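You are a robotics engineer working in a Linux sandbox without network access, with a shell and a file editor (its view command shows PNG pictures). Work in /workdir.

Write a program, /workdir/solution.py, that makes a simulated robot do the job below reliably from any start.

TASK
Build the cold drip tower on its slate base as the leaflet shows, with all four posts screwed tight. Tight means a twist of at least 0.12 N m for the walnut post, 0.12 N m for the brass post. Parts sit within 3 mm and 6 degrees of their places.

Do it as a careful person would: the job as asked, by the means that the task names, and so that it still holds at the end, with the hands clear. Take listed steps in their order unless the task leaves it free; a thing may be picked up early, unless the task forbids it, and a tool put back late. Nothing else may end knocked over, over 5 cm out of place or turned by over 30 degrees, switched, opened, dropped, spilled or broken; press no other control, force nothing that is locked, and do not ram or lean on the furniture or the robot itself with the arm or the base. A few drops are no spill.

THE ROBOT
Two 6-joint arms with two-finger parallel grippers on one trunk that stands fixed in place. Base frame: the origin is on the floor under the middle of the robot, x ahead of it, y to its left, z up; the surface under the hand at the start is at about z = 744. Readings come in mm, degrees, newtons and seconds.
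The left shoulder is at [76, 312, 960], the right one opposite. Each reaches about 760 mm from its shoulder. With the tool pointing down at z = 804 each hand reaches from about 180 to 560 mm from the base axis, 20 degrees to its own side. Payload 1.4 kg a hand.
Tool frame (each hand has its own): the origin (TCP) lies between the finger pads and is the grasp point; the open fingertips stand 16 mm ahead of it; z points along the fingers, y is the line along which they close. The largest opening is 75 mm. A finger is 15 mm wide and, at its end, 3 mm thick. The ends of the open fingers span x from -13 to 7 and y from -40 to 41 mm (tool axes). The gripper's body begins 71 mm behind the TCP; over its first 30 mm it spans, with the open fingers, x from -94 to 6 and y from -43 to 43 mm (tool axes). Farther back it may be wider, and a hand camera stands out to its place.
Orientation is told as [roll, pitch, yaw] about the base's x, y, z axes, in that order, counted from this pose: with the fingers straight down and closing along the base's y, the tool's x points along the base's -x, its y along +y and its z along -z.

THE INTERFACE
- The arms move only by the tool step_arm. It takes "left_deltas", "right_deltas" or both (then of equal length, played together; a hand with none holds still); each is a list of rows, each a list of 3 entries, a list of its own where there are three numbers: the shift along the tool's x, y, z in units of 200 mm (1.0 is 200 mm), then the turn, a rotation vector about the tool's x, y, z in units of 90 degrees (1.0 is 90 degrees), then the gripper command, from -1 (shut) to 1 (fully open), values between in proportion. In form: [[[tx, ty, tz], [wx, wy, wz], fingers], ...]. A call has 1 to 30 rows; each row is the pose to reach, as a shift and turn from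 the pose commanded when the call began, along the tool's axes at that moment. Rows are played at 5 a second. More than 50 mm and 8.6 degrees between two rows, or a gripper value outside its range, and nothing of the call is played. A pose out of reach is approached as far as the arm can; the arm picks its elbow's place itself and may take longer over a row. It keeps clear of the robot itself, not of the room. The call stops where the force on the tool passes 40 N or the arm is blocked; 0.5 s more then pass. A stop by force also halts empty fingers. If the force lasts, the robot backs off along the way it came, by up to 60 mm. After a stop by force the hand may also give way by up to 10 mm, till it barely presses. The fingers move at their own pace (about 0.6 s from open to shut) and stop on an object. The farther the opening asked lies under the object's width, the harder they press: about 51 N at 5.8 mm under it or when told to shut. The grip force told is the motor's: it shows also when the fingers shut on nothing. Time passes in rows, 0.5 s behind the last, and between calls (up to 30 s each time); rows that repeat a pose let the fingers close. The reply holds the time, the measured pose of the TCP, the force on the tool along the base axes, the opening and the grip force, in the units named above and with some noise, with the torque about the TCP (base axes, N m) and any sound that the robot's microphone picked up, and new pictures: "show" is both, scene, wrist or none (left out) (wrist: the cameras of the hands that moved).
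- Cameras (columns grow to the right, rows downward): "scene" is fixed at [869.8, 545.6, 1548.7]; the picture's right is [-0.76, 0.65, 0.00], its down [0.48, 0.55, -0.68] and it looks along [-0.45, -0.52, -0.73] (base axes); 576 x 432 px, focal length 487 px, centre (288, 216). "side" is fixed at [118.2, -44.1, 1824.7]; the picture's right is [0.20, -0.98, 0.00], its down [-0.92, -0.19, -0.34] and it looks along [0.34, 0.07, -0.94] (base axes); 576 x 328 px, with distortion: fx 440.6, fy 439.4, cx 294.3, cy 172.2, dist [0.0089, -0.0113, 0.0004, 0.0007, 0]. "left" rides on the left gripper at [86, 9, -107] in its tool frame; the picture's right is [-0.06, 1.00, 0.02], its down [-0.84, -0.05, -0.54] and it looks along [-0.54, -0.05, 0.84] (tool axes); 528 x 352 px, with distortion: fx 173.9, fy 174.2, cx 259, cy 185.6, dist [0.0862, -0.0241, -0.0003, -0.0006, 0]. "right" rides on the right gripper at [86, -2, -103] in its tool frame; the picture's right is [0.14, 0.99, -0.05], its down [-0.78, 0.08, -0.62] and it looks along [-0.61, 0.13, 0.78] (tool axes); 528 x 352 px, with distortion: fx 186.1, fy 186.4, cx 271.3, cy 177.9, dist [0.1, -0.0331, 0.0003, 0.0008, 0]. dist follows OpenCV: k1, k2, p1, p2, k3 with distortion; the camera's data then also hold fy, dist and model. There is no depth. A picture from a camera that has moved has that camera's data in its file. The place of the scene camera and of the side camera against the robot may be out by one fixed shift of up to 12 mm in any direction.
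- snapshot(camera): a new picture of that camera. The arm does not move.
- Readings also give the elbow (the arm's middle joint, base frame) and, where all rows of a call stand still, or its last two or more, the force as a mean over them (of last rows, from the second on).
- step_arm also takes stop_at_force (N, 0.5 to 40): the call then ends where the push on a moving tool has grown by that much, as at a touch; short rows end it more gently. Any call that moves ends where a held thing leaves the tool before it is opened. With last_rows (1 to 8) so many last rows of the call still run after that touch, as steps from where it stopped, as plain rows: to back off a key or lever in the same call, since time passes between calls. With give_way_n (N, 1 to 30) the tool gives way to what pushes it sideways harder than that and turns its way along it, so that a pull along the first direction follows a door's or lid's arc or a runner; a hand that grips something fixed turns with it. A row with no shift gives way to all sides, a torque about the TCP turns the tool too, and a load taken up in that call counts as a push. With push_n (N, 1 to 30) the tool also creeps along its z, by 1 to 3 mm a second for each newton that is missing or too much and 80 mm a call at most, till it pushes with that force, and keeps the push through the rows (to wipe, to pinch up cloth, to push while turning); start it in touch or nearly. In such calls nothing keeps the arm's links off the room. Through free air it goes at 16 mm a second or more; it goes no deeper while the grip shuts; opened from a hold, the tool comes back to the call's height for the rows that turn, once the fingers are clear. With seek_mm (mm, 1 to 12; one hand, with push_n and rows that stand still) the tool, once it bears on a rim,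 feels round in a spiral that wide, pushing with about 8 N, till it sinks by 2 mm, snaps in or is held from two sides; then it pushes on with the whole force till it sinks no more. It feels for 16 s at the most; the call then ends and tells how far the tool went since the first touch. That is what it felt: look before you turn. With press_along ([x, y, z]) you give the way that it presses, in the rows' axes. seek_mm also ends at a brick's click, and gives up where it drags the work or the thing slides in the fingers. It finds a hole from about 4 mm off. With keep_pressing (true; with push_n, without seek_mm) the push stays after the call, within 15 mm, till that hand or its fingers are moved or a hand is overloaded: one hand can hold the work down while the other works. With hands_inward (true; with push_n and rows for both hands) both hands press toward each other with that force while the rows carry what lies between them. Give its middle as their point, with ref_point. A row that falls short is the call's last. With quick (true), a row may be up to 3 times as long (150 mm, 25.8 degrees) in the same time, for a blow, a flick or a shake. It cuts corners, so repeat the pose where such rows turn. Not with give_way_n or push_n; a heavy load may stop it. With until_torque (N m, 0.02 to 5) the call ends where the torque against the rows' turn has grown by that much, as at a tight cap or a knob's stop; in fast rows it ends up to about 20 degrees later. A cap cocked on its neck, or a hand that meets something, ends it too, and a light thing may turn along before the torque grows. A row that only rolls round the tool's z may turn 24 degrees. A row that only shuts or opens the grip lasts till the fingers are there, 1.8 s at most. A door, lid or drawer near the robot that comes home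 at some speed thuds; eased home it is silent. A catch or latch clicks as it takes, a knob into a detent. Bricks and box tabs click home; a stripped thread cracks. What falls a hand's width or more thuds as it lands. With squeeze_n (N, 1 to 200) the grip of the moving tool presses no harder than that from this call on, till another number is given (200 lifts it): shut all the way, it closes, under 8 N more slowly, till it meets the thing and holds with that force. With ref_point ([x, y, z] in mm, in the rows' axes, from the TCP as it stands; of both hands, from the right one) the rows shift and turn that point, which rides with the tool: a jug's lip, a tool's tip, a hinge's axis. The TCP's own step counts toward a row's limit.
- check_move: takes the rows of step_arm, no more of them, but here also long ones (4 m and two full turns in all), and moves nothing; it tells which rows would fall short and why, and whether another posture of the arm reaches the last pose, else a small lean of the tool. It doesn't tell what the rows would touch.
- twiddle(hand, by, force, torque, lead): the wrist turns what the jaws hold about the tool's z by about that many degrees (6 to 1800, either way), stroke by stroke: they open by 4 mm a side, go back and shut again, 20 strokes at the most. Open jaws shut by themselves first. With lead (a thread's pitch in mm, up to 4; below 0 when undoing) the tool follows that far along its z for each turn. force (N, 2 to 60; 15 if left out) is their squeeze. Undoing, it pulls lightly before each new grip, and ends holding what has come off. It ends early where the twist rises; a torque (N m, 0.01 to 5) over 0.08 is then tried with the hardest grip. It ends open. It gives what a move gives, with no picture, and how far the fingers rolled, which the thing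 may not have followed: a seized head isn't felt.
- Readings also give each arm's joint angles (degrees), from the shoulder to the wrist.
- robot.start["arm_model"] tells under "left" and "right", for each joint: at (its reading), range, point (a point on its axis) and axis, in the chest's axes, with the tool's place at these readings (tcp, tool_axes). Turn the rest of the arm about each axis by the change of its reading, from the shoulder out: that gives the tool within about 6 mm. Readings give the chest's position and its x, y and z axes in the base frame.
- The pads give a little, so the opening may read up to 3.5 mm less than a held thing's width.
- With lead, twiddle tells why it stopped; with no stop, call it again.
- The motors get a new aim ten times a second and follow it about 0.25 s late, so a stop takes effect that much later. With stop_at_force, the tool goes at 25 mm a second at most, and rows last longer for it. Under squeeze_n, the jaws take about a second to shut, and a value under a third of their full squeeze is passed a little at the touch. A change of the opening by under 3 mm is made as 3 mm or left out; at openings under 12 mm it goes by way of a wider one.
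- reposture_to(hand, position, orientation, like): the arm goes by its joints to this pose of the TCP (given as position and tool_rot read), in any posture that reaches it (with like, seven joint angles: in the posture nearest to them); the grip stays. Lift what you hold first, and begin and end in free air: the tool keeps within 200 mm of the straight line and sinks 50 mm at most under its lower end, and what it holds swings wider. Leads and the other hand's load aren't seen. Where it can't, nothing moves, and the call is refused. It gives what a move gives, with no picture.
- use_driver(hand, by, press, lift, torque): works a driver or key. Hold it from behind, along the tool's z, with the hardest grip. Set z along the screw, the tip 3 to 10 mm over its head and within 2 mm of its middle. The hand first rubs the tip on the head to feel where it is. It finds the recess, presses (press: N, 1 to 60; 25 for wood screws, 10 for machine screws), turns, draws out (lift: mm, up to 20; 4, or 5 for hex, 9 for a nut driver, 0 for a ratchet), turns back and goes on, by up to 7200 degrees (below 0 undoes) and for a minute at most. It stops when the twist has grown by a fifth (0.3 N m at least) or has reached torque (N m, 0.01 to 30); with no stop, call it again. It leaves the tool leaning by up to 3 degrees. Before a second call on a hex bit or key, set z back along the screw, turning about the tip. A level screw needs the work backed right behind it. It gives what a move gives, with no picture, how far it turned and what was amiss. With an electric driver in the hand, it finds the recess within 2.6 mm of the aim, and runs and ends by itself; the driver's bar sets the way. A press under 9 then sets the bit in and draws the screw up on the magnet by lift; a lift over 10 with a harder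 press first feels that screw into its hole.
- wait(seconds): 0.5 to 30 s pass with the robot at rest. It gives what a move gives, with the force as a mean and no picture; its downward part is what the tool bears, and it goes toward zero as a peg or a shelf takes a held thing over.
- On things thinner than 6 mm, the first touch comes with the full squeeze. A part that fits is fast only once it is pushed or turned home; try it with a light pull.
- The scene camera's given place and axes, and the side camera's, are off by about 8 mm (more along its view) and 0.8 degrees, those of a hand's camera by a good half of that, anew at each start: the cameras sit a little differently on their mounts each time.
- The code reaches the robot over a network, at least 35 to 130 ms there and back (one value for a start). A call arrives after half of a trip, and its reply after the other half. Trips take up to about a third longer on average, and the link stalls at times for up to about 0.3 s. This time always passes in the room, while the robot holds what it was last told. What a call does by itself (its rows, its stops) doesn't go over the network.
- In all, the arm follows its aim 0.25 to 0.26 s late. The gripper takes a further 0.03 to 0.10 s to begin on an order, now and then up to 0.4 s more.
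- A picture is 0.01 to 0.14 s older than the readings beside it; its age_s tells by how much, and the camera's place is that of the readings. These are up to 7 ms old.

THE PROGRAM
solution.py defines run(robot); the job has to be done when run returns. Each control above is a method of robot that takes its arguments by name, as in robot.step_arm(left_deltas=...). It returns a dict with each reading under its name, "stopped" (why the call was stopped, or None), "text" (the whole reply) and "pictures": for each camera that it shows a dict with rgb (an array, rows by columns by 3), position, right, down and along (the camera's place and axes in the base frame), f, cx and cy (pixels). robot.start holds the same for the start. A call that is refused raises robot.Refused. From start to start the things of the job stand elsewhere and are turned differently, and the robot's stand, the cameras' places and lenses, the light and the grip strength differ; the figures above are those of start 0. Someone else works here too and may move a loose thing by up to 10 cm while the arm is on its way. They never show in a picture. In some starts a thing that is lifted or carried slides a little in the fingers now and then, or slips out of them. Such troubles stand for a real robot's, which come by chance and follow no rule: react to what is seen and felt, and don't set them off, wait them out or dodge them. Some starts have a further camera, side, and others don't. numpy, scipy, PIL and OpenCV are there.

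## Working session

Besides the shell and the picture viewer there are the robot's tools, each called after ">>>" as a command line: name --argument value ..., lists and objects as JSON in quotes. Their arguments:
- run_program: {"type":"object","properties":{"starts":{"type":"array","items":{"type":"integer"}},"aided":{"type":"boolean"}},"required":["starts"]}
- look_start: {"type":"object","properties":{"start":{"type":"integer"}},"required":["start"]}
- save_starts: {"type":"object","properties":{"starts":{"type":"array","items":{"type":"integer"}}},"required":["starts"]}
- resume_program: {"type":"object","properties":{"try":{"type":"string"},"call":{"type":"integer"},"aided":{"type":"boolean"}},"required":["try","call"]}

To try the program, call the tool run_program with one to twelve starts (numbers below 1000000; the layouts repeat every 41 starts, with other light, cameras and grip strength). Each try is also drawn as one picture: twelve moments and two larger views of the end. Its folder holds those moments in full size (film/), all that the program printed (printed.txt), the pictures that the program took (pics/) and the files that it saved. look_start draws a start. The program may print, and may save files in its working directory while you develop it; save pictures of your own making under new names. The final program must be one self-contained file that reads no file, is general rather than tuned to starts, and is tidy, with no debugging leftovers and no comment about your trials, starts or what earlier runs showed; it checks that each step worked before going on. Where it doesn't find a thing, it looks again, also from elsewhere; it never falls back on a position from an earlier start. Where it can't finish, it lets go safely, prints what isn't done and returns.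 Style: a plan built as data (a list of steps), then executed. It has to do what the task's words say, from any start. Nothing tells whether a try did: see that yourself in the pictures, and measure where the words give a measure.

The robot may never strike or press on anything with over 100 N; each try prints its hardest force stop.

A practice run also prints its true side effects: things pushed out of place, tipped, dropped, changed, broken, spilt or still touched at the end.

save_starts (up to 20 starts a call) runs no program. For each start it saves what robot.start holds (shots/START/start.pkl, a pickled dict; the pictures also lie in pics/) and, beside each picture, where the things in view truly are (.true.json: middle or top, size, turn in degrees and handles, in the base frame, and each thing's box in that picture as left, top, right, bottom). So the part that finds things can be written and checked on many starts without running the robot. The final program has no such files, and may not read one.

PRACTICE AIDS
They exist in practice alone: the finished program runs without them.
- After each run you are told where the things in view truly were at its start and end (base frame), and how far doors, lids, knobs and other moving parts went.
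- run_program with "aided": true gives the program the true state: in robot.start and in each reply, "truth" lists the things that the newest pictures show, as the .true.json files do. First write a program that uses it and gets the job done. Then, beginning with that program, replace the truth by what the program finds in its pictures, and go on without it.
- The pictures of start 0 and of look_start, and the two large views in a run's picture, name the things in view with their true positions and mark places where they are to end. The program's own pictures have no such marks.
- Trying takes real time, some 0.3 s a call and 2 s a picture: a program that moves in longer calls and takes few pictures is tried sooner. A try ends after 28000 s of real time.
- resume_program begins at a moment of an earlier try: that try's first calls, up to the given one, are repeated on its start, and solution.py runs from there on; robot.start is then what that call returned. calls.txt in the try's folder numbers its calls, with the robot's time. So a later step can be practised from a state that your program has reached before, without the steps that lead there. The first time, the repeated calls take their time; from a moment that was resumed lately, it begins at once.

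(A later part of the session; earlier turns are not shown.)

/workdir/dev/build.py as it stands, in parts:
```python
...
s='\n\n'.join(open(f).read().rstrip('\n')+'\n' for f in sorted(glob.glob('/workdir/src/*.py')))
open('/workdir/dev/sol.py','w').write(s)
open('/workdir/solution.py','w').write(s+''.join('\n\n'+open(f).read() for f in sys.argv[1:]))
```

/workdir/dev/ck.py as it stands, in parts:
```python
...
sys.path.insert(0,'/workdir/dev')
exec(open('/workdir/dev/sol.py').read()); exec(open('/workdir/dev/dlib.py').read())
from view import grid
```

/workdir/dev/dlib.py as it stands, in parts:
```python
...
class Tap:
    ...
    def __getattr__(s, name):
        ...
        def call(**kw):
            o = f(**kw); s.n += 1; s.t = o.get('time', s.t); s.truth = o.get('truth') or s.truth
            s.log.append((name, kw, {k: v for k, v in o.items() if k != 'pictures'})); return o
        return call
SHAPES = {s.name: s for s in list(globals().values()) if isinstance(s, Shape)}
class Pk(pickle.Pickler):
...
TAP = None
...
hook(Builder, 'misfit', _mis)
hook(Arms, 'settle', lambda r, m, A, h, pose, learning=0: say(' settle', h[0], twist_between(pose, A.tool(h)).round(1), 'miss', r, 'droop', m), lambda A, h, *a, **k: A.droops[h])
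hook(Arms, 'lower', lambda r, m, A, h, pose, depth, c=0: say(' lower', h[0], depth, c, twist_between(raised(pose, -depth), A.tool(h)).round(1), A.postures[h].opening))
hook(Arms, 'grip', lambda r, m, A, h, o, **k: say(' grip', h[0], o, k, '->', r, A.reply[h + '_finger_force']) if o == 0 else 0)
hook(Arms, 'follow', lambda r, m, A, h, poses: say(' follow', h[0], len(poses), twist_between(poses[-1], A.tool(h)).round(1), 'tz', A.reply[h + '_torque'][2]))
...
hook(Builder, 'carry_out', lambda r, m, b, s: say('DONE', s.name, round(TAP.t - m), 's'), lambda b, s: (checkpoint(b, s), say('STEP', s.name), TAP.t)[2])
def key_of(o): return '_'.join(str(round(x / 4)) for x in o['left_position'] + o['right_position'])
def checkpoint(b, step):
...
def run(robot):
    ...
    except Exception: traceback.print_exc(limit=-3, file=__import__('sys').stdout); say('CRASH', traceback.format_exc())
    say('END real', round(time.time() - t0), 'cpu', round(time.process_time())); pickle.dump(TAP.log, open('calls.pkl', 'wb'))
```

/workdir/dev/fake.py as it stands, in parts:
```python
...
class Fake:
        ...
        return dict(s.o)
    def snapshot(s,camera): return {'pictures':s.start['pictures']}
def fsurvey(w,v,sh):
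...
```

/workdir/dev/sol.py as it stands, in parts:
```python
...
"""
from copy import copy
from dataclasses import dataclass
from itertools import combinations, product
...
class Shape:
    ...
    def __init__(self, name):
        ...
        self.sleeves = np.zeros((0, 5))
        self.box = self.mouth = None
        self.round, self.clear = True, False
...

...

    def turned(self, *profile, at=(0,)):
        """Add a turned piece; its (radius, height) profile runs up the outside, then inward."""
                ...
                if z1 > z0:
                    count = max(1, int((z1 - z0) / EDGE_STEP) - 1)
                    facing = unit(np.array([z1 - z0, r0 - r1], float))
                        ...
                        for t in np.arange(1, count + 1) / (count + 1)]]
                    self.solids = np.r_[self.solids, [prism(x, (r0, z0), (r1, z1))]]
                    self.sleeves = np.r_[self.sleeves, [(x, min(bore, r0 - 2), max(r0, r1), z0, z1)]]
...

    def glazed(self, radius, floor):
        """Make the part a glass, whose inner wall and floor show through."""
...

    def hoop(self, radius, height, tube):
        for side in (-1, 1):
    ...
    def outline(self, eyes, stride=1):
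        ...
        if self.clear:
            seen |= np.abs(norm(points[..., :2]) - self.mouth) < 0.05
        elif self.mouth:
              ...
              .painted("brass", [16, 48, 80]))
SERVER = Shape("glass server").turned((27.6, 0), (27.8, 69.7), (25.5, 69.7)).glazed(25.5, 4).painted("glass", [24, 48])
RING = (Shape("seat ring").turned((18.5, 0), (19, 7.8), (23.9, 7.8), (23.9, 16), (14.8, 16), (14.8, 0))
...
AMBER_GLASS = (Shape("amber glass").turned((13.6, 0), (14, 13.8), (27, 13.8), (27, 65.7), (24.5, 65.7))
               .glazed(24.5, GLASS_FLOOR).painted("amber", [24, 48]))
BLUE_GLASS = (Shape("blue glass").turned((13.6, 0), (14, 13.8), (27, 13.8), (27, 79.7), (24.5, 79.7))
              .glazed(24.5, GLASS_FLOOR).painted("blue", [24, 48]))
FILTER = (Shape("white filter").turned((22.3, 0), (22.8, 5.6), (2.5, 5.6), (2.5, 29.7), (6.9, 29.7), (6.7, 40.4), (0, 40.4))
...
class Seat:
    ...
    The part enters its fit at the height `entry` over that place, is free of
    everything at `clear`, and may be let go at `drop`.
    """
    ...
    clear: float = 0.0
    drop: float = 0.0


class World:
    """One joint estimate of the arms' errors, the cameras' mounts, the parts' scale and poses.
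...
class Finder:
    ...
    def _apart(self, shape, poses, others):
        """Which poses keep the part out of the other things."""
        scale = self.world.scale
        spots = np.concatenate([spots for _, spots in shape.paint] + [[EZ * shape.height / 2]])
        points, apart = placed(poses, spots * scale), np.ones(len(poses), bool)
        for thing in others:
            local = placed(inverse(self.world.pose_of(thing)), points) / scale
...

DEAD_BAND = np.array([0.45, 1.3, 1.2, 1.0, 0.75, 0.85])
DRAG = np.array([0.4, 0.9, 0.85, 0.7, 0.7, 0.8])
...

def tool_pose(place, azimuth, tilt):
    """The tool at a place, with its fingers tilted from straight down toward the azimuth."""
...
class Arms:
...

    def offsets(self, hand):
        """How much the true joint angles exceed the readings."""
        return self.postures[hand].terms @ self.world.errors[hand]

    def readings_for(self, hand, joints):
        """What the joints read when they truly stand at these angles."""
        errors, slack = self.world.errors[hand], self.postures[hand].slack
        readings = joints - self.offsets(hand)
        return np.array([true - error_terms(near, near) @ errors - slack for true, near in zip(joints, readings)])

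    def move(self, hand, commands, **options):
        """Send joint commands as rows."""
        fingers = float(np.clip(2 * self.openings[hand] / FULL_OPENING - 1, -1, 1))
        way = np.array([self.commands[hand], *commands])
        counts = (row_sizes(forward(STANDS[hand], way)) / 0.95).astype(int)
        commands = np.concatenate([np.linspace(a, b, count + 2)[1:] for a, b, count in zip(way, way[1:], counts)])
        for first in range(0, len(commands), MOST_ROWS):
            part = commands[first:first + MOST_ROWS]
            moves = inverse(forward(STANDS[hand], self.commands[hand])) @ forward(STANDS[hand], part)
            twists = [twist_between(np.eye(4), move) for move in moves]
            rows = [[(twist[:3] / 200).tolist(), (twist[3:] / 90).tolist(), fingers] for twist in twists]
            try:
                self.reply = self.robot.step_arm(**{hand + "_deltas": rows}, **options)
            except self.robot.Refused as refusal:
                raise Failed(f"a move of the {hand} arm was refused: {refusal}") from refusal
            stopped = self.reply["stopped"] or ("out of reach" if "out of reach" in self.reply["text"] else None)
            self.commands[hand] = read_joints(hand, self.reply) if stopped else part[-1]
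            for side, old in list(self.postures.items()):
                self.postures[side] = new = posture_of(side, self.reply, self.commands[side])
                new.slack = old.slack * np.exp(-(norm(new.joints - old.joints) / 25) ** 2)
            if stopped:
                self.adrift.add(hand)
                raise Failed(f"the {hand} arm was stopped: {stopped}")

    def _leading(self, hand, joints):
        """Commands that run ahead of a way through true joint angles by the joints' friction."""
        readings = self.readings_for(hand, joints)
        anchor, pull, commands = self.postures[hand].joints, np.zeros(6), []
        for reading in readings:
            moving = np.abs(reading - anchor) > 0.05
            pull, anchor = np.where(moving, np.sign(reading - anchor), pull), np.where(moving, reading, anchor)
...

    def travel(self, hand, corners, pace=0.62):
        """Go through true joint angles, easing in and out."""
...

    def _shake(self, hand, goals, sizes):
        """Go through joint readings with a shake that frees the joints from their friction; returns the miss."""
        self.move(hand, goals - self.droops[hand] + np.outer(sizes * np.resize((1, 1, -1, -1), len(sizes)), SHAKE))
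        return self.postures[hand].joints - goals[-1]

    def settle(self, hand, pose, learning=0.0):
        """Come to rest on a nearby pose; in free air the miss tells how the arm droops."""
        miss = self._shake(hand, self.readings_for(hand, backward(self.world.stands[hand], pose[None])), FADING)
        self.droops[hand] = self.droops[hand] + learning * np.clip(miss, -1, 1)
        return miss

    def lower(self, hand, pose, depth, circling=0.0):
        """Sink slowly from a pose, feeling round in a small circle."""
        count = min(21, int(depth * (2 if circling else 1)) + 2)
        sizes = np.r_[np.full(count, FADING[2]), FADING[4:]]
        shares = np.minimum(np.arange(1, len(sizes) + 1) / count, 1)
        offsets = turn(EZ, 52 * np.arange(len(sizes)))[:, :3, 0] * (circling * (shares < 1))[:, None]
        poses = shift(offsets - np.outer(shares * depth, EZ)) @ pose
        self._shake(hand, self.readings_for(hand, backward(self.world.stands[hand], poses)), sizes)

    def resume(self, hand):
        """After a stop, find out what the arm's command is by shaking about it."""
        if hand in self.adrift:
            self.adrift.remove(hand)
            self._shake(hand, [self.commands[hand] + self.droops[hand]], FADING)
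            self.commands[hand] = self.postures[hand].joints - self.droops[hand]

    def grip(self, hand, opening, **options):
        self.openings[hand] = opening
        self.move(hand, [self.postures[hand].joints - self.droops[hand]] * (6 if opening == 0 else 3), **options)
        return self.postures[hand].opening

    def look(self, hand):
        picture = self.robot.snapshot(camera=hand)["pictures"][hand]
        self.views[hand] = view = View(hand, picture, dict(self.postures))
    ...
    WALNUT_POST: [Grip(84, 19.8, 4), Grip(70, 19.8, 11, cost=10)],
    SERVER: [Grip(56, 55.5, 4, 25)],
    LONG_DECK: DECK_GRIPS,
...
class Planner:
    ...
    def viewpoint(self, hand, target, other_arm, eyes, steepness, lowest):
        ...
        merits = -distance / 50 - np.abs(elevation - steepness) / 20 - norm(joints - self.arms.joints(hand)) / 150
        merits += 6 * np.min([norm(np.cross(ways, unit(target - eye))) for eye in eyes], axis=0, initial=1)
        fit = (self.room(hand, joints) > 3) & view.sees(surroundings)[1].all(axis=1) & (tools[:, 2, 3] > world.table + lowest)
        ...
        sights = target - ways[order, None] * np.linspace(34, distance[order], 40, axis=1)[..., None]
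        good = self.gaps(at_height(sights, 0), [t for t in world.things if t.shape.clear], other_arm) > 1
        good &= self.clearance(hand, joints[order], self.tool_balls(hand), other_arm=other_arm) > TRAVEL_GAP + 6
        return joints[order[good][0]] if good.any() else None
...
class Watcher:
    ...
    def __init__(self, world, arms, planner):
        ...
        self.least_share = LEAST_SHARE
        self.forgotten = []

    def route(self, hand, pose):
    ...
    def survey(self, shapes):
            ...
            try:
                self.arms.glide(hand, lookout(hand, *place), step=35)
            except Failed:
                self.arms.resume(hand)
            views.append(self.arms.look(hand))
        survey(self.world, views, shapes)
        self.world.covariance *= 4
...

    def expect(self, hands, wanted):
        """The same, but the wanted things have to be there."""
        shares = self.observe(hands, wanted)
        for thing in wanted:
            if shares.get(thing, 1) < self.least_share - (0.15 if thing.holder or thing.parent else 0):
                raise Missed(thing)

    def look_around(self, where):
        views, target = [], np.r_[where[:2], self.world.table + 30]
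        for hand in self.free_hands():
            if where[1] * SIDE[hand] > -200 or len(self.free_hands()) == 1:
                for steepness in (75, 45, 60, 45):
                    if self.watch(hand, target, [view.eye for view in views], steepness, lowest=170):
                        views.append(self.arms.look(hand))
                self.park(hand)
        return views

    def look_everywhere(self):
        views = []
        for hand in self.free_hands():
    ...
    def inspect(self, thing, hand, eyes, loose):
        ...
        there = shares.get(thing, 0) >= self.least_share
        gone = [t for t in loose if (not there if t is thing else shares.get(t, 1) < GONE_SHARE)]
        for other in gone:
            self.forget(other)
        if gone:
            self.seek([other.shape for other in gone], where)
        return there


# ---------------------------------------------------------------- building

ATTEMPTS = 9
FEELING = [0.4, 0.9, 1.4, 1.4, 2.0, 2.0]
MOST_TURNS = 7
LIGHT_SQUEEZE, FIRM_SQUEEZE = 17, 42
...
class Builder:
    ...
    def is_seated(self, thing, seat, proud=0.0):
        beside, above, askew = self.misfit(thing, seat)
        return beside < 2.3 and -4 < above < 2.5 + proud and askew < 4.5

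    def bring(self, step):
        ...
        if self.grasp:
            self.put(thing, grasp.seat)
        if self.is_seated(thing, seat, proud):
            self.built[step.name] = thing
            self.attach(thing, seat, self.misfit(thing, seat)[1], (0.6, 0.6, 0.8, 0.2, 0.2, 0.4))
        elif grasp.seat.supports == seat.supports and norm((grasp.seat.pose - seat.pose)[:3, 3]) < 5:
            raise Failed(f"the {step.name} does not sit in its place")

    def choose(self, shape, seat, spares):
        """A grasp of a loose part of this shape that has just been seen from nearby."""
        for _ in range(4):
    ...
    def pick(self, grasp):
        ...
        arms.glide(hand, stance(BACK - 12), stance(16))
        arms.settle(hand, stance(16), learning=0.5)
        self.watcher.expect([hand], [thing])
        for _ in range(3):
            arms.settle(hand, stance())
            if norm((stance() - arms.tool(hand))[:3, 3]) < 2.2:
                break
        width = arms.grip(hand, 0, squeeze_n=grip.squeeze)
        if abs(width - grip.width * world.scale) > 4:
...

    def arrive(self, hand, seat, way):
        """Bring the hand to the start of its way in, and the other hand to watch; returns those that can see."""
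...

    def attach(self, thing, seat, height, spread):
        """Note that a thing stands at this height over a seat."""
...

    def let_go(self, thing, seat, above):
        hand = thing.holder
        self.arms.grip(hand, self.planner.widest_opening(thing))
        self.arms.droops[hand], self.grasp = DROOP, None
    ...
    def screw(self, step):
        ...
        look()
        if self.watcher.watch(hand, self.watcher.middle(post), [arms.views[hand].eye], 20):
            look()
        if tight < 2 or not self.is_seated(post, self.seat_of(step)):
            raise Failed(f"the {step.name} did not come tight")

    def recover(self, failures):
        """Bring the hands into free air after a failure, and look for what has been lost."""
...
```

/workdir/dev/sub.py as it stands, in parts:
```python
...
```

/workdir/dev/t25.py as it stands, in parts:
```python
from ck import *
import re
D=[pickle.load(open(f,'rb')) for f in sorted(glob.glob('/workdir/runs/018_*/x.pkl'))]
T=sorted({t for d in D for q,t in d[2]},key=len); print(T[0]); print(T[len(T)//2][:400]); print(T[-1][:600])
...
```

View /workdir/tmp/a.png

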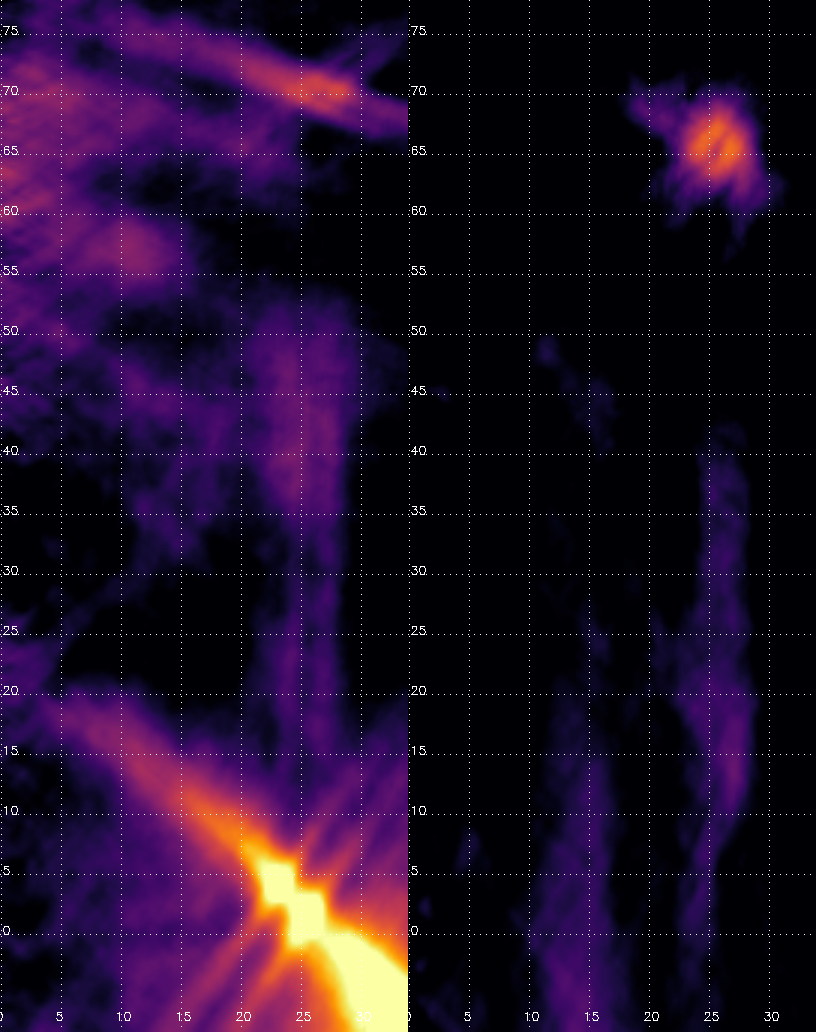

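```bash
cd /workdir && python3 - <<'E'
import sys; sys.path.insert(0,'/workdir/dev')
from sub import *
between('b','    def glazed(','    def hoop(self','''    def glazed(self, floor, rim):
        """Make the part a glass, whose inner wall shows through from its floor to its rim."""
        self.clear, self.inside = True, np.transpose([floor, rim])
        self._add_edges(round_edge(0, floor, (0, floor[1]), (0, floor[1])))
        self._add_flank(0, floor, rim)
        return self

''')
between('b','''                    count = max(1, int((z1 - z0)''','''                    self.solids = np.r_[self.solids, [prism(x''','''                    self._add_flank(x, (r0, z0), (r1, z1))
''')
sub('b','''    def turned(self''','''    def _add_flank(self, x, low, high):
        facing = unit(np.array([high[1] - low[1], low[0] - high[0]], float))
        spots = np.linspace(low, high, max(3, int((high[1] - low[1]) / EDGE_STEP) + 1))[1:-1]
        self.flanks = np.r_[self.flanks, [(x, *spot, *facing) for spot in spots]]

    def turned(self''')
sub('b','self.box = self.mouth = None','self.box = self.mouth = self.inside = None')
sub('b','seen |= np.abs(norm(points[..., :2]) - self.mouth) < 0.05','seen |= norm(points[..., :2]) < np.interp(points[..., 2], *self.inside[::-1], left=0) + 0.05')
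sub('b','SERVER = Shape("glass server").turned((27.6, 0), (27.8, 69.7), (25.5, 69.7)).glazed(25.5, 4).painted("glass", [24, 48])',
'''SERVER = (Shape("glass server").turned((25.5, 0), (27.9, 69.8), (25.6, 69.8))
          .glazed((23.2, 4.2), (25.6, 69.8)).painted("glass", [24, 48]))''')
sub('b','.glazed(24.5, GLASS_FLOOR).painted("amber"','.glazed((24.5, GLASS_FLOOR), (24.5, 65.7)).painted("amber"')
sub('b','.glazed(24.5, GLASS_FLOOR).painted("blue"','.glazed((24.5, GLASS_FLOOR), (24.5, 79.7)).painted("blue"')
sub('f','Grip(56, 55.5, 4, 25)','Grip(56, 55, 4, 25)')

# ---- motion
between('e','DEAD_BAND =','def tool_pose','''# Of each joint: degrees of friction, bare and per N m of load, of give per N m, and of droop.
BARE_FRICTION = np.array([0.39, 0.35, 0.3, 0.7, 0.84, 0.9])
LOAD_FRICTION = np.array([0, 0.11, 0.11, 0.3, 0.6, 0])
SOFTNESS = np.array([0.7, 0.7, 0.7, 2.9, 5.7, 5.7])
DROOP = np.array([0, 0.25, 0.22, 0, 0, 0])
SHAKE_SIGNS = np.array([1, 1, -1, 1, -1, 1])
MOST_ROWS = 30


def friction(joints):
    """By how much each joint's command has to lead before the joint moves."""
    return BARE_FRICTION + LOAD_FRICTION * np.abs(gravity_torques(joints))


''')
between('e','    def offsets(self, hand):','    def travel(','''    def offsets(self, hand):
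        """How much the true joint angles exceed the readings."""
        return self.world.offsets(hand, self.postures[hand].joints, self.postures[hand].terms)

    def readings_for(self, hand, joints):
        """What the joints read when they truly stand at these angles."""
        return joints - [self.world.offsets(hand, near, error_terms(near, near)) for near in joints - self.offsets(hand)]

    def readings_at(self, hand, poses):
        return self.readings_for(hand, backward(self.world.stands[hand], poses))

    def _note(self, reply):
        self.reply = reply
        self.postures = {hand: posture_of(hand, reply, self.commands[hand]) for hand in SIDE}

    def _resume(self, hand):
        """After a stop the arm's command is unknown; set it anew to where the arm is."""
        self.commands[hand] = self.postures[hand].joints
        with suppress(self.robot.Refused):
            self._note(self.robot.reposture_to(
                hand=hand, position=self.reply[hand + "_position"], orientation=self.reply[hand + "_tool_rot"],
                like=self.reply[hand + "_joint angles"]))
            self.adrift.remove(hand)

    def _rows(self, hand, commands, openings):
        """The rows for joint commands; those that are just out of reach are drawn toward the last one."""
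        commands, fingers = commands.copy(), np.clip(2 * openings / FULL_OPENING - 1, -1, 1).tolist()
        for _ in range(5):
            moves = inverse(forward(STANDS[hand], self.commands[hand])) @ forward(STANDS[hand], commands)
            twists = [twist_between(np.eye(4), move) for move in moves]
            rows = {hand + "_deltas": [[(twist[:3] / 200).tolist(), (twist[3:] / 90).tolist(), value]
                                       for twist, value in zip(twists, fingers)]}
            short = re.search(r"fall short: row (\\d[\\d, ]*)", self.robot.check_move(**rows)["text"])
            if not short:
                return rows
            numbers = [int(number) - 1 for number in re.findall(r"\\d+", short[1])]
            commands[numbers] += np.clip(commands[-1] - commands[numbers], -0.6, 0.6)
        raise Failed(f"a move of the {hand} arm is out of reach")

    def move(self, hand, commands, opening=None, **options):
        """Send joint commands as rows; a new opening is ordered from the second row on."""
        opening = self.openings[hand] if opening is None else opening
        if hand in self.adrift:
            self._resume(hand)
        way = np.array([self.commands[hand], *commands])
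        counts = (row_sizes(forward(STANDS[hand], way)) / 0.9).astype(int)
        commands = np.concatenate([np.linspace(a, b, count + 2)[1:] for a, b, count in zip(way, way[1:], counts)])
        for first in range(0, len(commands), MOST_ROWS):
            part = commands[first:first + MOST_ROWS]
            try:
                rows = self._rows(hand, part, np.r_[self.openings[hand], np.full(len(part) - 1, opening)])
                reply = self.robot.step_arm(**rows, **options)
            except self.robot.Refused as refusal:
                raise Failed(f"a move of the {hand} arm was refused: {refusal}") from refusal
            stopped = reply["stopped"] or ("out of reach" if "out of reach" in reply["text"] else None)
            self.commands[hand], self.openings[hand] = read_joints(hand, reply) if stopped else part[-1], opening
            self._note(reply)
            if stopped:
                self.adrift.add(hand)
                raise Failed(f"the {hand} arm was stopped: {stopped}")

    def _leading(self, hand, joints):
        """Commands that run ahead of a way through true joint angles by the joints' friction."""
        anchor, pull, commands = self.postures[hand].joints, np.zeros(6), []
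        for reading in self.readings_for(hand, joints):
            moving = np.abs(reading - anchor) > 0.05
            pull, anchor = np.where(moving, np.sign(reading - anchor), pull), np.where(moving, reading, anchor)
            commands.append(reading + pull * friction(reading) - self.droops[hand])
        return commands

''')
between('e','    def _shake(','    def look(','''    def _shake(self, hand, goals, sizes):
        """Go through joint readings with a shake that frees the joints from their friction; returns the miss."""
        shake = np.outer(sizes * np.resize((1, 1, -1, -1), len(sizes)), SHAKE_SIGNS * friction(goals[-1]))
        self.move(hand, goals - self.droops[hand] + shake)
        return self.postures[hand].joints - goals[-1]

    def settle(self, hand, pose, learning=0.0):
        """Come to rest on a nearby pose; in free air the miss tells how the arm droops."""
        miss = self._shake(hand, self.readings_at(hand, pose[None]), np.r_[np.linspace(2, 0.8, 16), 0])
        self.droops[hand] = self.droops[hand] + learning * np.clip(miss, -0.6, 0.6)

    def lower(self, hand, pose, gap, depth):
        """Sink slowly from `gap` above a pose to `depth` below it."""
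        count = min(MOST_ROWS - 9, int(gap + depth) + 1)
        heights = np.interp(np.arange(count + 9), (-1, count), (gap, -depth))
        sizes = np.r_[np.full(count, 1.6), np.linspace(1.5, 0.8, 8), 0]
        self._shake(hand, self.readings_at(hand, raised(pose, heights)), sizes)

    def feel(self, hand, pose, gap, depth, radius):
        """The same, but at the pose the hand feels round in a circle, bearing straight down with a light load."""
        rows = np.arange(MOST_ROWS)
        heights = np.interp(rows, (-1, 4, 19, 23), (gap, -1.5, -1.5, -depth))
        circle = turn(EZ, 52 * rows)[:, :3, 0] * np.interp(rows, (5, 12, 19, 22), (0, radius, radius, 0))[:, None]
        goals = self.readings_at(hand, shift(circle) @ raised(pose, heights))
        rise = jacobian(link_frames(STANDS[hand], goals[5]))[2]
        load = np.outer(np.interp(rows, (4, 7, 19, 23), (0, -4, -4, 0)), SOFTNESS * rise / (SOFTNESS @ rise ** 2))
        self._shake(hand, goals + load, np.interp(rows, (21, 28, 29), (1.6, 0.8, 0)))

    def grip(self, hand, opening, **options):
        """Let the arm rest where it is and move the fingers; returns the opening that they reach."""
        self.move(hand, [self.postures[hand].joints - self.droops[hand]] * 3, opening, **options)
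        return self.postures[hand].opening

''')
sub('a','from copy import copy\n','import re\nfrom contextlib import suppress\nfrom copy import copy\n')
sub('h','''            try:
                self.arms.glide(hand, lookout(hand, *place), step=35)
            except Failed:
                self.arms.resume(hand)
''','''            with suppress(Failed):
                self.arms.glide(hand, lookout(hand, *place), step=35)
''')
sub('i','''        arms.resume(hand)
''','')
E
python3 dev/build.py; python3 - <<'E'
import pickle
L=pickle.load(open('/workdir/runs/016_start81/calls.pkl','rb'))
print([k for k in L[5][2]])
E
cat runs/019_start3/printed.txt | head -12; cd dev; (timeout 570 python3 est.py 016_start52 300 475 > ../tmp/e52.txt 2>&1 &); timeout 570 python3 est.py 016_start81 380 443 | grep glass; awk 'NR%4==0' ../tmp/e52.txt
```

```text
['stopped', 'text', 'taken', 'truth']
before [ 0.07  0.02 -0.02 -0.23 -0.02  0.04] [ 0.07 -0.33  0.16 -0.23  0.01  0.08]
the left arm was stopped: out of reach [185.4, 246.6, 913.5]
adrift [ 0.01 -0.37  1.6  -0.6   0.72  0.7 ] [ 0.09 -0.23  1.31 -0.38  0.66  0.89]
0.8000000000000007 [285.4, 213.8, 915.7] [285.3, 213.8, 915.5] None []
after [ 0.01 -0.01 -0.12 -0.15 -0.05  0.  ] [ 0.12 -0.21  0.08 -0.3   0.    0.15]
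shut one row 5.299999999999997 0.0
open one row 1.2000000000000028 75.0
before [-0.06 -0.58  0.05 -0.18  0.12  0.17] [ 0.08 -0.42 -0.04  0.02 -0.07 -0.06]
the right arm was stopped: out of reach [186.6, -249.2, 915.2]
adrift [-0.02 -0.41  1.5  -0.57  0.24 -0.41] [ 0.03 -0.58  1.5  -0.55  0.22 -0.18]
0.8000000000000043 [286.1, -204.5, 918.1] [286.0, -204.6, 918.0] None []
after [-0.14 -0.02  0.19 -0.19 -0.18 -0.03] [ 0.13 -0.2   0.12 -0.19 -0.08  0.12]
385 l glass_ser=.78 slate_bas=- [-2.3  3.3 -2.3]
400 l glass_ser=.53 slate_bas=- [-2.4  3.1 -2.6]
403 l glass_ser=.58 slate_bas=- [-2.4  2.1 -2.9]
407 l glass_ser=.63 slate_bas=- [-1.5  1.8 -2.4]
412 lr glass_ser=.71/.59 cork_coas=.75/.89 slate_bas=.93/.83 [ 0.5  0.3 -0.3]
415 lr glass_ser=.68/.65 cork_coas=.77/.78 slate_bas=.92/.83 [0.2 0.7 0.3]
418 lr glass_ser=.75/.65 cork_coas=.61/.80 slate_bas=.85/.82 [0.2 0.3 0.1]
421 lr glass_ser=.73/.61 cork_coas=.77/.80 slate_bas=.88/.82 [0.3 0.2 0.9]
424 lr glass_ser=.72/.62 cork_coas=.82/.86 slate_bas=.90/.84 [0.2 0.8 0. ]
427 lr glass_ser=.75/.61 cork_coas=.70/.81 slate_bas=.90/.82 [0.7 0.7 0.3]
430 lr glass_ser=.66/.63 cork_coas=.80/.80 slate_bas=.92/.82 [0.2 1.  0.4]
433 lr glass_ser=.74/.57 cork_coas=.82/.83 slate_bas=.90/.83 [-0.1  0.5 -0.2]
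436 lr glass_ser=.75/.64 cork_coas=.73/.80 slate_bas=.89/.83 [0.4 0.2 0.5]
439 lr glass_ser=.68/.61 cork_coas=.82/.84 slate_bas=.91/.84 [ 0.3  0.5 -0.1]
443 lr glass_ser=.58/.59 slate_bas=.95/.83 [-0.2  0.3 -0.5]
```

```bash
cd /workdir && awk 'NR%4==0' tmp/e52.txt | cut -c1-90; python3 - <<'E'
import sys; sys.path.insert(0,'/workdir/dev')
from sub import *
sub('c','''    everything at `clear`, and may be let go at `drop`.''','''    everything at `clear`, and may be let go at `drop` when it is within `leeway` of the middle.''')
sub('c','''    drop: float = 0.0

''','''    drop: float = 0.0
    leeway: float = 6.0

''')
sub('f','''        merits += 6 * np.min(''','''        merits -= norm(joints[:, 3:]) / 100
        merits += 6 * np.min(''')
sub('f','''        good = self.gaps(at_height(sights, 0), [t for t in world.things if t.shape.clear], other_arm) > 1
''','''        without_cargo = other_arm[other_arm[:, 3] >= FINGER_BALLS[:, 3].min()]
        good = self.gaps(at_height(sights, 0), [t for t in world.things if t.shape.clear], without_cargo) > 1
''')
# looking
sub('h','        self.forgotten = []\n','        self.forgotten, self.doubted = [], []\n')
between('h','    def expect(','    def look_around','''    def expect(self, hands, wanted):
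        """The same, but the wanted things have to be there; returns the least of their shares."""
        shares = self.observe(hands, wanted)
        for thing in wanted:
            if shares.get(thing, 1) < self.least_share - (0.15 if thing.holder or thing.parent else 0):
                raise Missed(thing)
        return min(shares.get(thing, 1) for thing in wanted)

    def examine(self, thing):
        """Look afresh at a thing that has been put on another, from two sides at once."""
        self.world.loosen(thing.slot, (1.5, 1.5, 2, 2, 2, 1))
        hands = []
        for hand in self.free_hands():
            eyes = [(self.arms.tool(side) @ self.world.mounts[side])[:3, 3] for side in SIDE]
            if self.watch(hand, self.middle(thing), eyes, 20):
                hands.append(hand)
        self.expect(hands or self.free_hands(), [thing, thing.parent])

''')
between('h','        gone = [t for t in loose',None,'''        gone = [t for t in loose
                if (not there if t is thing else shares.get(t, 1) < GONE_SHARE and t not in self.doubted)]
        for other in gone:
            self.forget(other)
        if gone:
            known = list(self.world.things)
            self.seek([other.shape for other in gone], where)
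            found = [t.shape for t in self.world.things if t not in known]
            kept = [t for t in gone if t is not thing and t.shape not in found]
            self.world.things += kept
            self.doubted += kept
        return there
''')
# building
sub('i','FEELING = [0.4, 0.9, 1.4, 1.4, 2.0, 2.0]','FEELING = [1.0, 1.8, 1.4, 2.4, 1.8, 3.0]\nHOVER = 5.0\nCLEAR_SHARE = 0.56')
sub('i','''        scale = self.world.scale
        return Seat([self.built[name] for name in step.on], shift(np.array([step.x, 0, step.z]) * scale),
                    step.entry * scale, step.clear * scale, step.drop)
''','''        """The step's seat; where no fit guides the part, it lies halfway from its support's middle to the tower's."""
        scale, supports = self.world.scale, [self.built[name] for name in step.on]
        place = np.array([step.x, 0, step.z]) * scale
        if not step.entry:
            place[:2] += inverse(supports[0].pose)[:2, 3] / 2
        return Seat(supports, shift(place), step.entry * scale, step.clear * scale, step.drop, leeway=1.2)
''')
sub('i','return beside < 2.3 and -4 < above < 2.5 + proud and askew < 4.5','return beside < (3.2 if seat.entry else 2) and -6 < above < max(2.5, 0.12 * seat.entry) + proud and askew < 4.5')
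sub('i','''            self.put(thing, grasp.seat)
        if self.is_seated(thing, seat, proud):
            self.built[step.name] = thing
            self.attach(thing, seat, self.misfit(thing, seat)[1], (0.6, 0.6, 0.8, 0.2, 0.2, 0.4))
        elif grasp.seat.supports == seat.supports and norm((grasp.seat.pose - seat.pose)[:3, 3]) < 5:
''','''            self.put(thing, grasp.seat)
        final = grasp.seat.supports == seat.supports and norm((grasp.seat.pose - seat.pose)[:3, 3]) < 5
        if final and not self.is_seated(thing, seat, proud):
            self.watcher.examine(thing)
        if self.is_seated(thing, seat, proud):
            self.built[step.name] = thing
            self.attach(thing, seat, proud, (0.8, 0.8, 0.6 + proud / 4, 0.2, 0.2, 0.4))
        elif final:
''')
sub('i','''        arms.settle(hand, stance(16), learning=0.5)
        self.watcher.expect([hand], [thing])
        for _ in range(3):
            arms.settle(hand, stance())
            if norm((stance() - arms.tool(hand))[:3, 3]) < 2.2:
                break
''','''        arms.settle(hand, stance(16), learning=0.3)
        self.watcher.expect([hand], [thing])
        arms.glide(hand, stance(10), stance(), step=4)
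        for allowed in (1.5, 2.2, 4.5):
            arms.settle(hand, stance())
            if norm((stance() - arms.tool(hand))[:3, 3]) < allowed:
                break
        else:
            raise Failed(f"the fingers did not get round the {thing.shape.name}")
''')
between('i','    def arrive(','    def attach(','''    def watch_way(self, hand, seat, way, eyes=()):
        """Bring the other hand to watch this one's way into a seat; returns whether that was possible."""
        return self.watcher.watch(OTHER[hand], raised(self.world.goal(seat), seat.entry + 8)[:3, 3],
                                  [(way[-2] @ self.world.mounts[hand])[:3, 3], *eyes], 25,
                                  other_way=[*way, raised(way[0], 15), backed(way[-1], BACK)])

    def arrive(self, hand, seat, way):
        """Bring the hand to the start of its way in, and the other hand to watch; returns those that can see."""
        world, watcher, other = self.world, self.watcher, OTHER[hand]
        start = inverse(world.goal(seat)) @ way[0]
        watching = self.watch_way(hand, seat, way)
        if watching:
            watcher.expect([other], seat.supports)
        if not watching or watcher.route(hand, world.goal(seat) @ start) is None:
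            watcher.park(other)
            watching = False
        watcher.go(hand, world.goal(seat) @ start)
        return [hand, other] if watching or self.watch_way(hand, seat, way) else [hand]

    def put(self, thing, seat):
        """Lower the held thing into a seat under the eyes of both cameras, and let go."""
        world, arms, watcher, hand = self.world, self.arms, self.watcher, thing.holder
        way = self.planner.way_in(thing, seat)
        if way is None:
            raise Failed(f"the {thing.shape.name} cannot be put down the way it is held")

        def tool(height):
            return self.tool_for(thing, way[-1], raised(world.goal(seat), height))

        def look(doubt=0.0):
            self.check_grip()
            world.loosen(thing.slot, doubt * np.array((1.5, 0.2, 1.5, 0.5, 2, 0.5)), shift(-thing.pose[:3, 3]))
            return watcher.expect(hands, [thing] + seat.supports)

        hands = self.arrive(hand, seat, way)
        look(doubt=1)
        if seat.clear:
            way = way @ inverse(way[-1]) @ tool(seat.drop)
            arms.settle(hand, way[0], learning=0.3)
            look()
            arms.glide(hand, *way[1:-2])
        arms.settle(hand, tool(seat.entry + 2 * HOVER), learning=0.3)
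        unclear = look() < CLEAR_SHARE
        for count, radius in enumerate(FEELING):
            arms.settle(hand, tool(seat.entry + HOVER), learning=0.25)
            if (count in (2, 4) or unclear and not count) and self.watch_way(hand, seat, way, [arms.views[OTHER[hand]].eye]):
                hands = [hand, OTHER[hand]]
                look(doubt=1)
            look()
            if self.misfit(thing, seat)[0] > 2:
                arms.settle(hand, tool(seat.entry + HOVER), learning=0.25)
                look()
            if seat.entry > seat.drop:
                arms.feel(hand, tool(seat.entry), HOVER, min(6, seat.entry + 1.5), radius)
            else:
                arms.lower(hand, tool(0), seat.entry + HOVER, 1.5)
            look(doubt=0.4)
            if self.has_entered(thing, seat):
                break
        else:
            raise Failed(f"the {thing.shape.name} did not go into its place")
        for extra in (2, 3, 3, 4, 6, 9):
            above = self.misfit(thing, seat)[1]
            if above < 2 or (above < seat.drop + 1.5 and seat.drop > 3.5):
                break
            arms.lower(hand, tool(above), 0, min(20, above + extra - seat.drop * (seat.drop > 8)))
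            look()
        self.let_go(thing, seat)
        arms.glide(hand, backed(arms.tool(hand), BACK), step=6)
        watcher.expect(hands, [thing])

    def has_entered(self, thing, seat):
        beside, above, _ = self.misfit(thing, seat)
        return (beside < seat.leeway and above < max(2.5, seat.drop + 1)
                or seat.entry > 0 and beside < 4 and above < max(seat.entry - 3, seat.entry / 2))

''')
sub('i','''    def let_go(self, thing, seat, above):
        hand = thing.holder
''','''    def let_go(self, thing, seat):
        hand, above = thing.holder, self.misfit(thing, seat)[1]
''')
sub('i','''        look()
        if self.watcher.watch(hand, self.watcher.middle(post), [arms.views[hand].eye], 20):
            look()
        if tight''','''        look()
        self.watcher.examine(post)
        if tight''')
sub('i','''            raise Failed(f"the {step.name} did not come tight")
''','''            raise Failed(f"the {step.name} did not come tight")
        self.attach(post, self.seat_of(step), 0, (0.4, 0.4, 0.5, 0.2, 0.2, 0.4))
''')
# dev
D='/workdir/dev/dlib.py'
between(D,"hook(Arms, 'settle'","hook(Arms, 'grip'",'''hook(Arms, 'settle', lambda r, m, A, h, pose, learning=0: say(' settle', h[0], twist_between(pose, A.tool(h)).round(1), 'miss', A.droops[h]))
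for _n in ('lower', 'feel'): hook(Arms, _n, lambda r, m, A, h, pose, gap, depth, c=0, _n=_n: say('', _n, h[0], round(depth, 1), c, twist_between(raised(pose, -depth), A.tool(h)).round(1), A.postures[h].opening))
hook(Watcher, 'examine', before=lambda W, t: say('EXAMINE', nm(t)))
''')
sub(D,"s.log.append((name, kw, {k: v for k, v in o.items() if k != 'pictures'})); return o","""s.log.append((name, kw, {k: v for k, v in o.items() if k != 'pictures'}))
            if name == 'check_move' and 'short' in o['text']: say('SHORT', o['text'][:160])
            return o""")
sub(D,"pickle.dump(TAP.log, open('calls.pkl', 'wb'))","save_all()")
sub(D,"def key_of(o)","""def save_all():
    pickle.dump(TAP.log, open('calls.pkl', 'wb')); pickle.dump(TAP.start, open('start.pkl', 'wb'))
    if 'EV' in globals(): pickle.dump(EV, open('events.pkl', 'wb'))
def key_of(o)""")
sub('/workdir/dev/fake.py',"    def snapshot(","    def check_move(s,**k): return {'text':'ok'}\n    def snapshot(")
E
python3 dev/build.py dev/dlib.py; time python3 dev/fake.py; grep -E "DONE|FAIL|CRASH|STOP|END" /tmp/fake/say.txt | cut -c1-150
```

```text
322 l glass_ser=.68 slate_bas=- [-3.8  3.6 -3.9]
336 lr glass_ser=.73/.71 cork_coas=.71/.60 slate_bas=.85/.67 [-0.5  0.3 -0.3]
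348 lr glass_ser=.72/.67 cork_coas=.74/.59 slate_bas=.85/.68 [-0.9  0.1 -0.1]
360 lr glass_ser=.73/.67 cork_coas=.68/.70 slate_bas=.84/.70 [-0.5 -0.2 -0.9]
372 lr glass_ser=.75/.65 cork_coas=.66/.60 slate_bas=.81/.69 [-0.2 -0.  -1.2]
385 lr glass_ser=.41/.58 cork_coas=.81/.73 slate_bas=.77/.81 [-0.2  0.1  1. ]
397 lr glass_ser=.76/.60 cork_coas=.84/.80 slate_bas=.85/.82 [ 0.2 -0.7 -0.9]
409 lr glass_ser=.72/.61 cork_coas=.71/.81 slate_bas=.80/.82 [ 0.9 -1.2 -0.8]
421 lr glass_ser=.75/.62 cork_coas=.64/.82 slate_bas=.80/.81 [ 0.  -0.6 -0.5]
433 lr glass_ser=.70/.64 cork_coas=.69/.76 slate_bas=.80/.81 [ 0.2 -1.5 -0.5]
446 lr glass_ser=.70/.59 slate_bas=.78/.49 [-1.2  0.5 -0.2]
458 lr glass_ser=.73/.61 slate_bas=.99/.52 [-1.4  1.6 -0.8]
470 lr glass_ser=.77/.57 slate_bas=.92/.54 [-1.6  1.9 -0.4]
Traceback (most recent call last):
  File "/workdir/solution.py", line 1822, in room
    return np.minimum(joint_room(joints), joint_room(joints - self.arms.offsets(hand)))
                                                              ~~~~~~~~~~~~~~~~~^^^^^^
  File "/workdir/solution.py", line 1523, in offsets
    return self.world.offsets(hand, self.postures[hand].joints, self.postures[hand].terms)
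           ~~~~~~~~~~~~~~~~~~^^^^^^^^^^^^^^^^^^^^^^^^^^^^^^^^^^^^^^^^^^^^^^^^^^^^^^^^^^^^^
  File "/workdir/solution.py", line 814, in offsets
    return terms @ self.errors[hand] + self.familiarity(hand, joints) * self.quirks[hand]
           ~~~~~~^~~~~~~~~~~~~~~~~~~
ValueError: matmul: Input operand 1 has a mismatch in its core dimension 0, with gufunc signature (n?,k),(k,m?)->(n?,m?) (size 24 is different from 30)
[82 71s] CRASH Traceback (most recent call last):
[82 71s] END real 0 cpu 1
real	0m0.842s
user	0m0.661s
sys	0m0.162s
```

```bash
cd /workdir && python3 - <<'E'
import sys; sys.path.insert(0,'/workdir/dev')
from sub import *
between('/workdir/dev/fake.py',"    w2=pickle.load","S.survey=","""    w2=pickle.load(open(f'/workdir/tmp/f{d}.pkl','rb'))[0]; w.bare=w.top=w2.top; w.pegs=[]; w.clutter=w2.clutter; w.scale=w2.scale
    for t in w2.things:
        n=w.add(SHAPES[t.shape.name],t.pose,[1]*6)
        if t is w2.base: w.base=n
""")
E
time python3 dev/fake.py; grep -E "DONE|FAIL|CRASH|STOP|END" /tmp/fake/say.txt | cut -c1-150
```

```text
[129 125s] DONE cork coaster 54 s
[230 231s] DONE first walnut post 106 s
[355 381s] DONE second walnut post 150 s
[403 437s] DONE glass server 56 s
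[458 501s] DONE long deck 64 s
[559 607s] DONE first brass post 105 s
[658 714s] DONE second brass post 107 s
[709 774s] DONE lower seat ring 60 s
[736 811s] FAILED no free way was found for the right arm in carry_out>bring>put>arrive>go
[769 845s] DONE amber glass 71 s
[878 977s] DONE white filter 132 s
[929 1041s] DONE drip spreader 64 s
[984 1104s] DONE short deck 63 s
[1033 1161s] DONE upper seat ring 58 s
[1088 1224s] DONE blue glass 62 s
[1147 1292s] DONE drip nozzle 69 s
[1196 1354s] DONE walnut cover 62 s
[1276 1440s] FAILED no free way was found for the right arm in carry_out>bring>put>arrive>go
[1309 1473s] DONE first finial 119 s
[1364 1534s] DONE second finial 61 s
[1370 1544s] END real 160 cpu 159
real	2m40.391s
user	2m37.865s
sys	0m0.980s
```

```bash
cd /workdir && python3 dev/build.py dev/dlib.py dev/evt.py && du -sh runs && df -h /workdir | tail -1
```

```text
1.7G	runs
/dev/vda        252G  5.6G   76G   7% /
```

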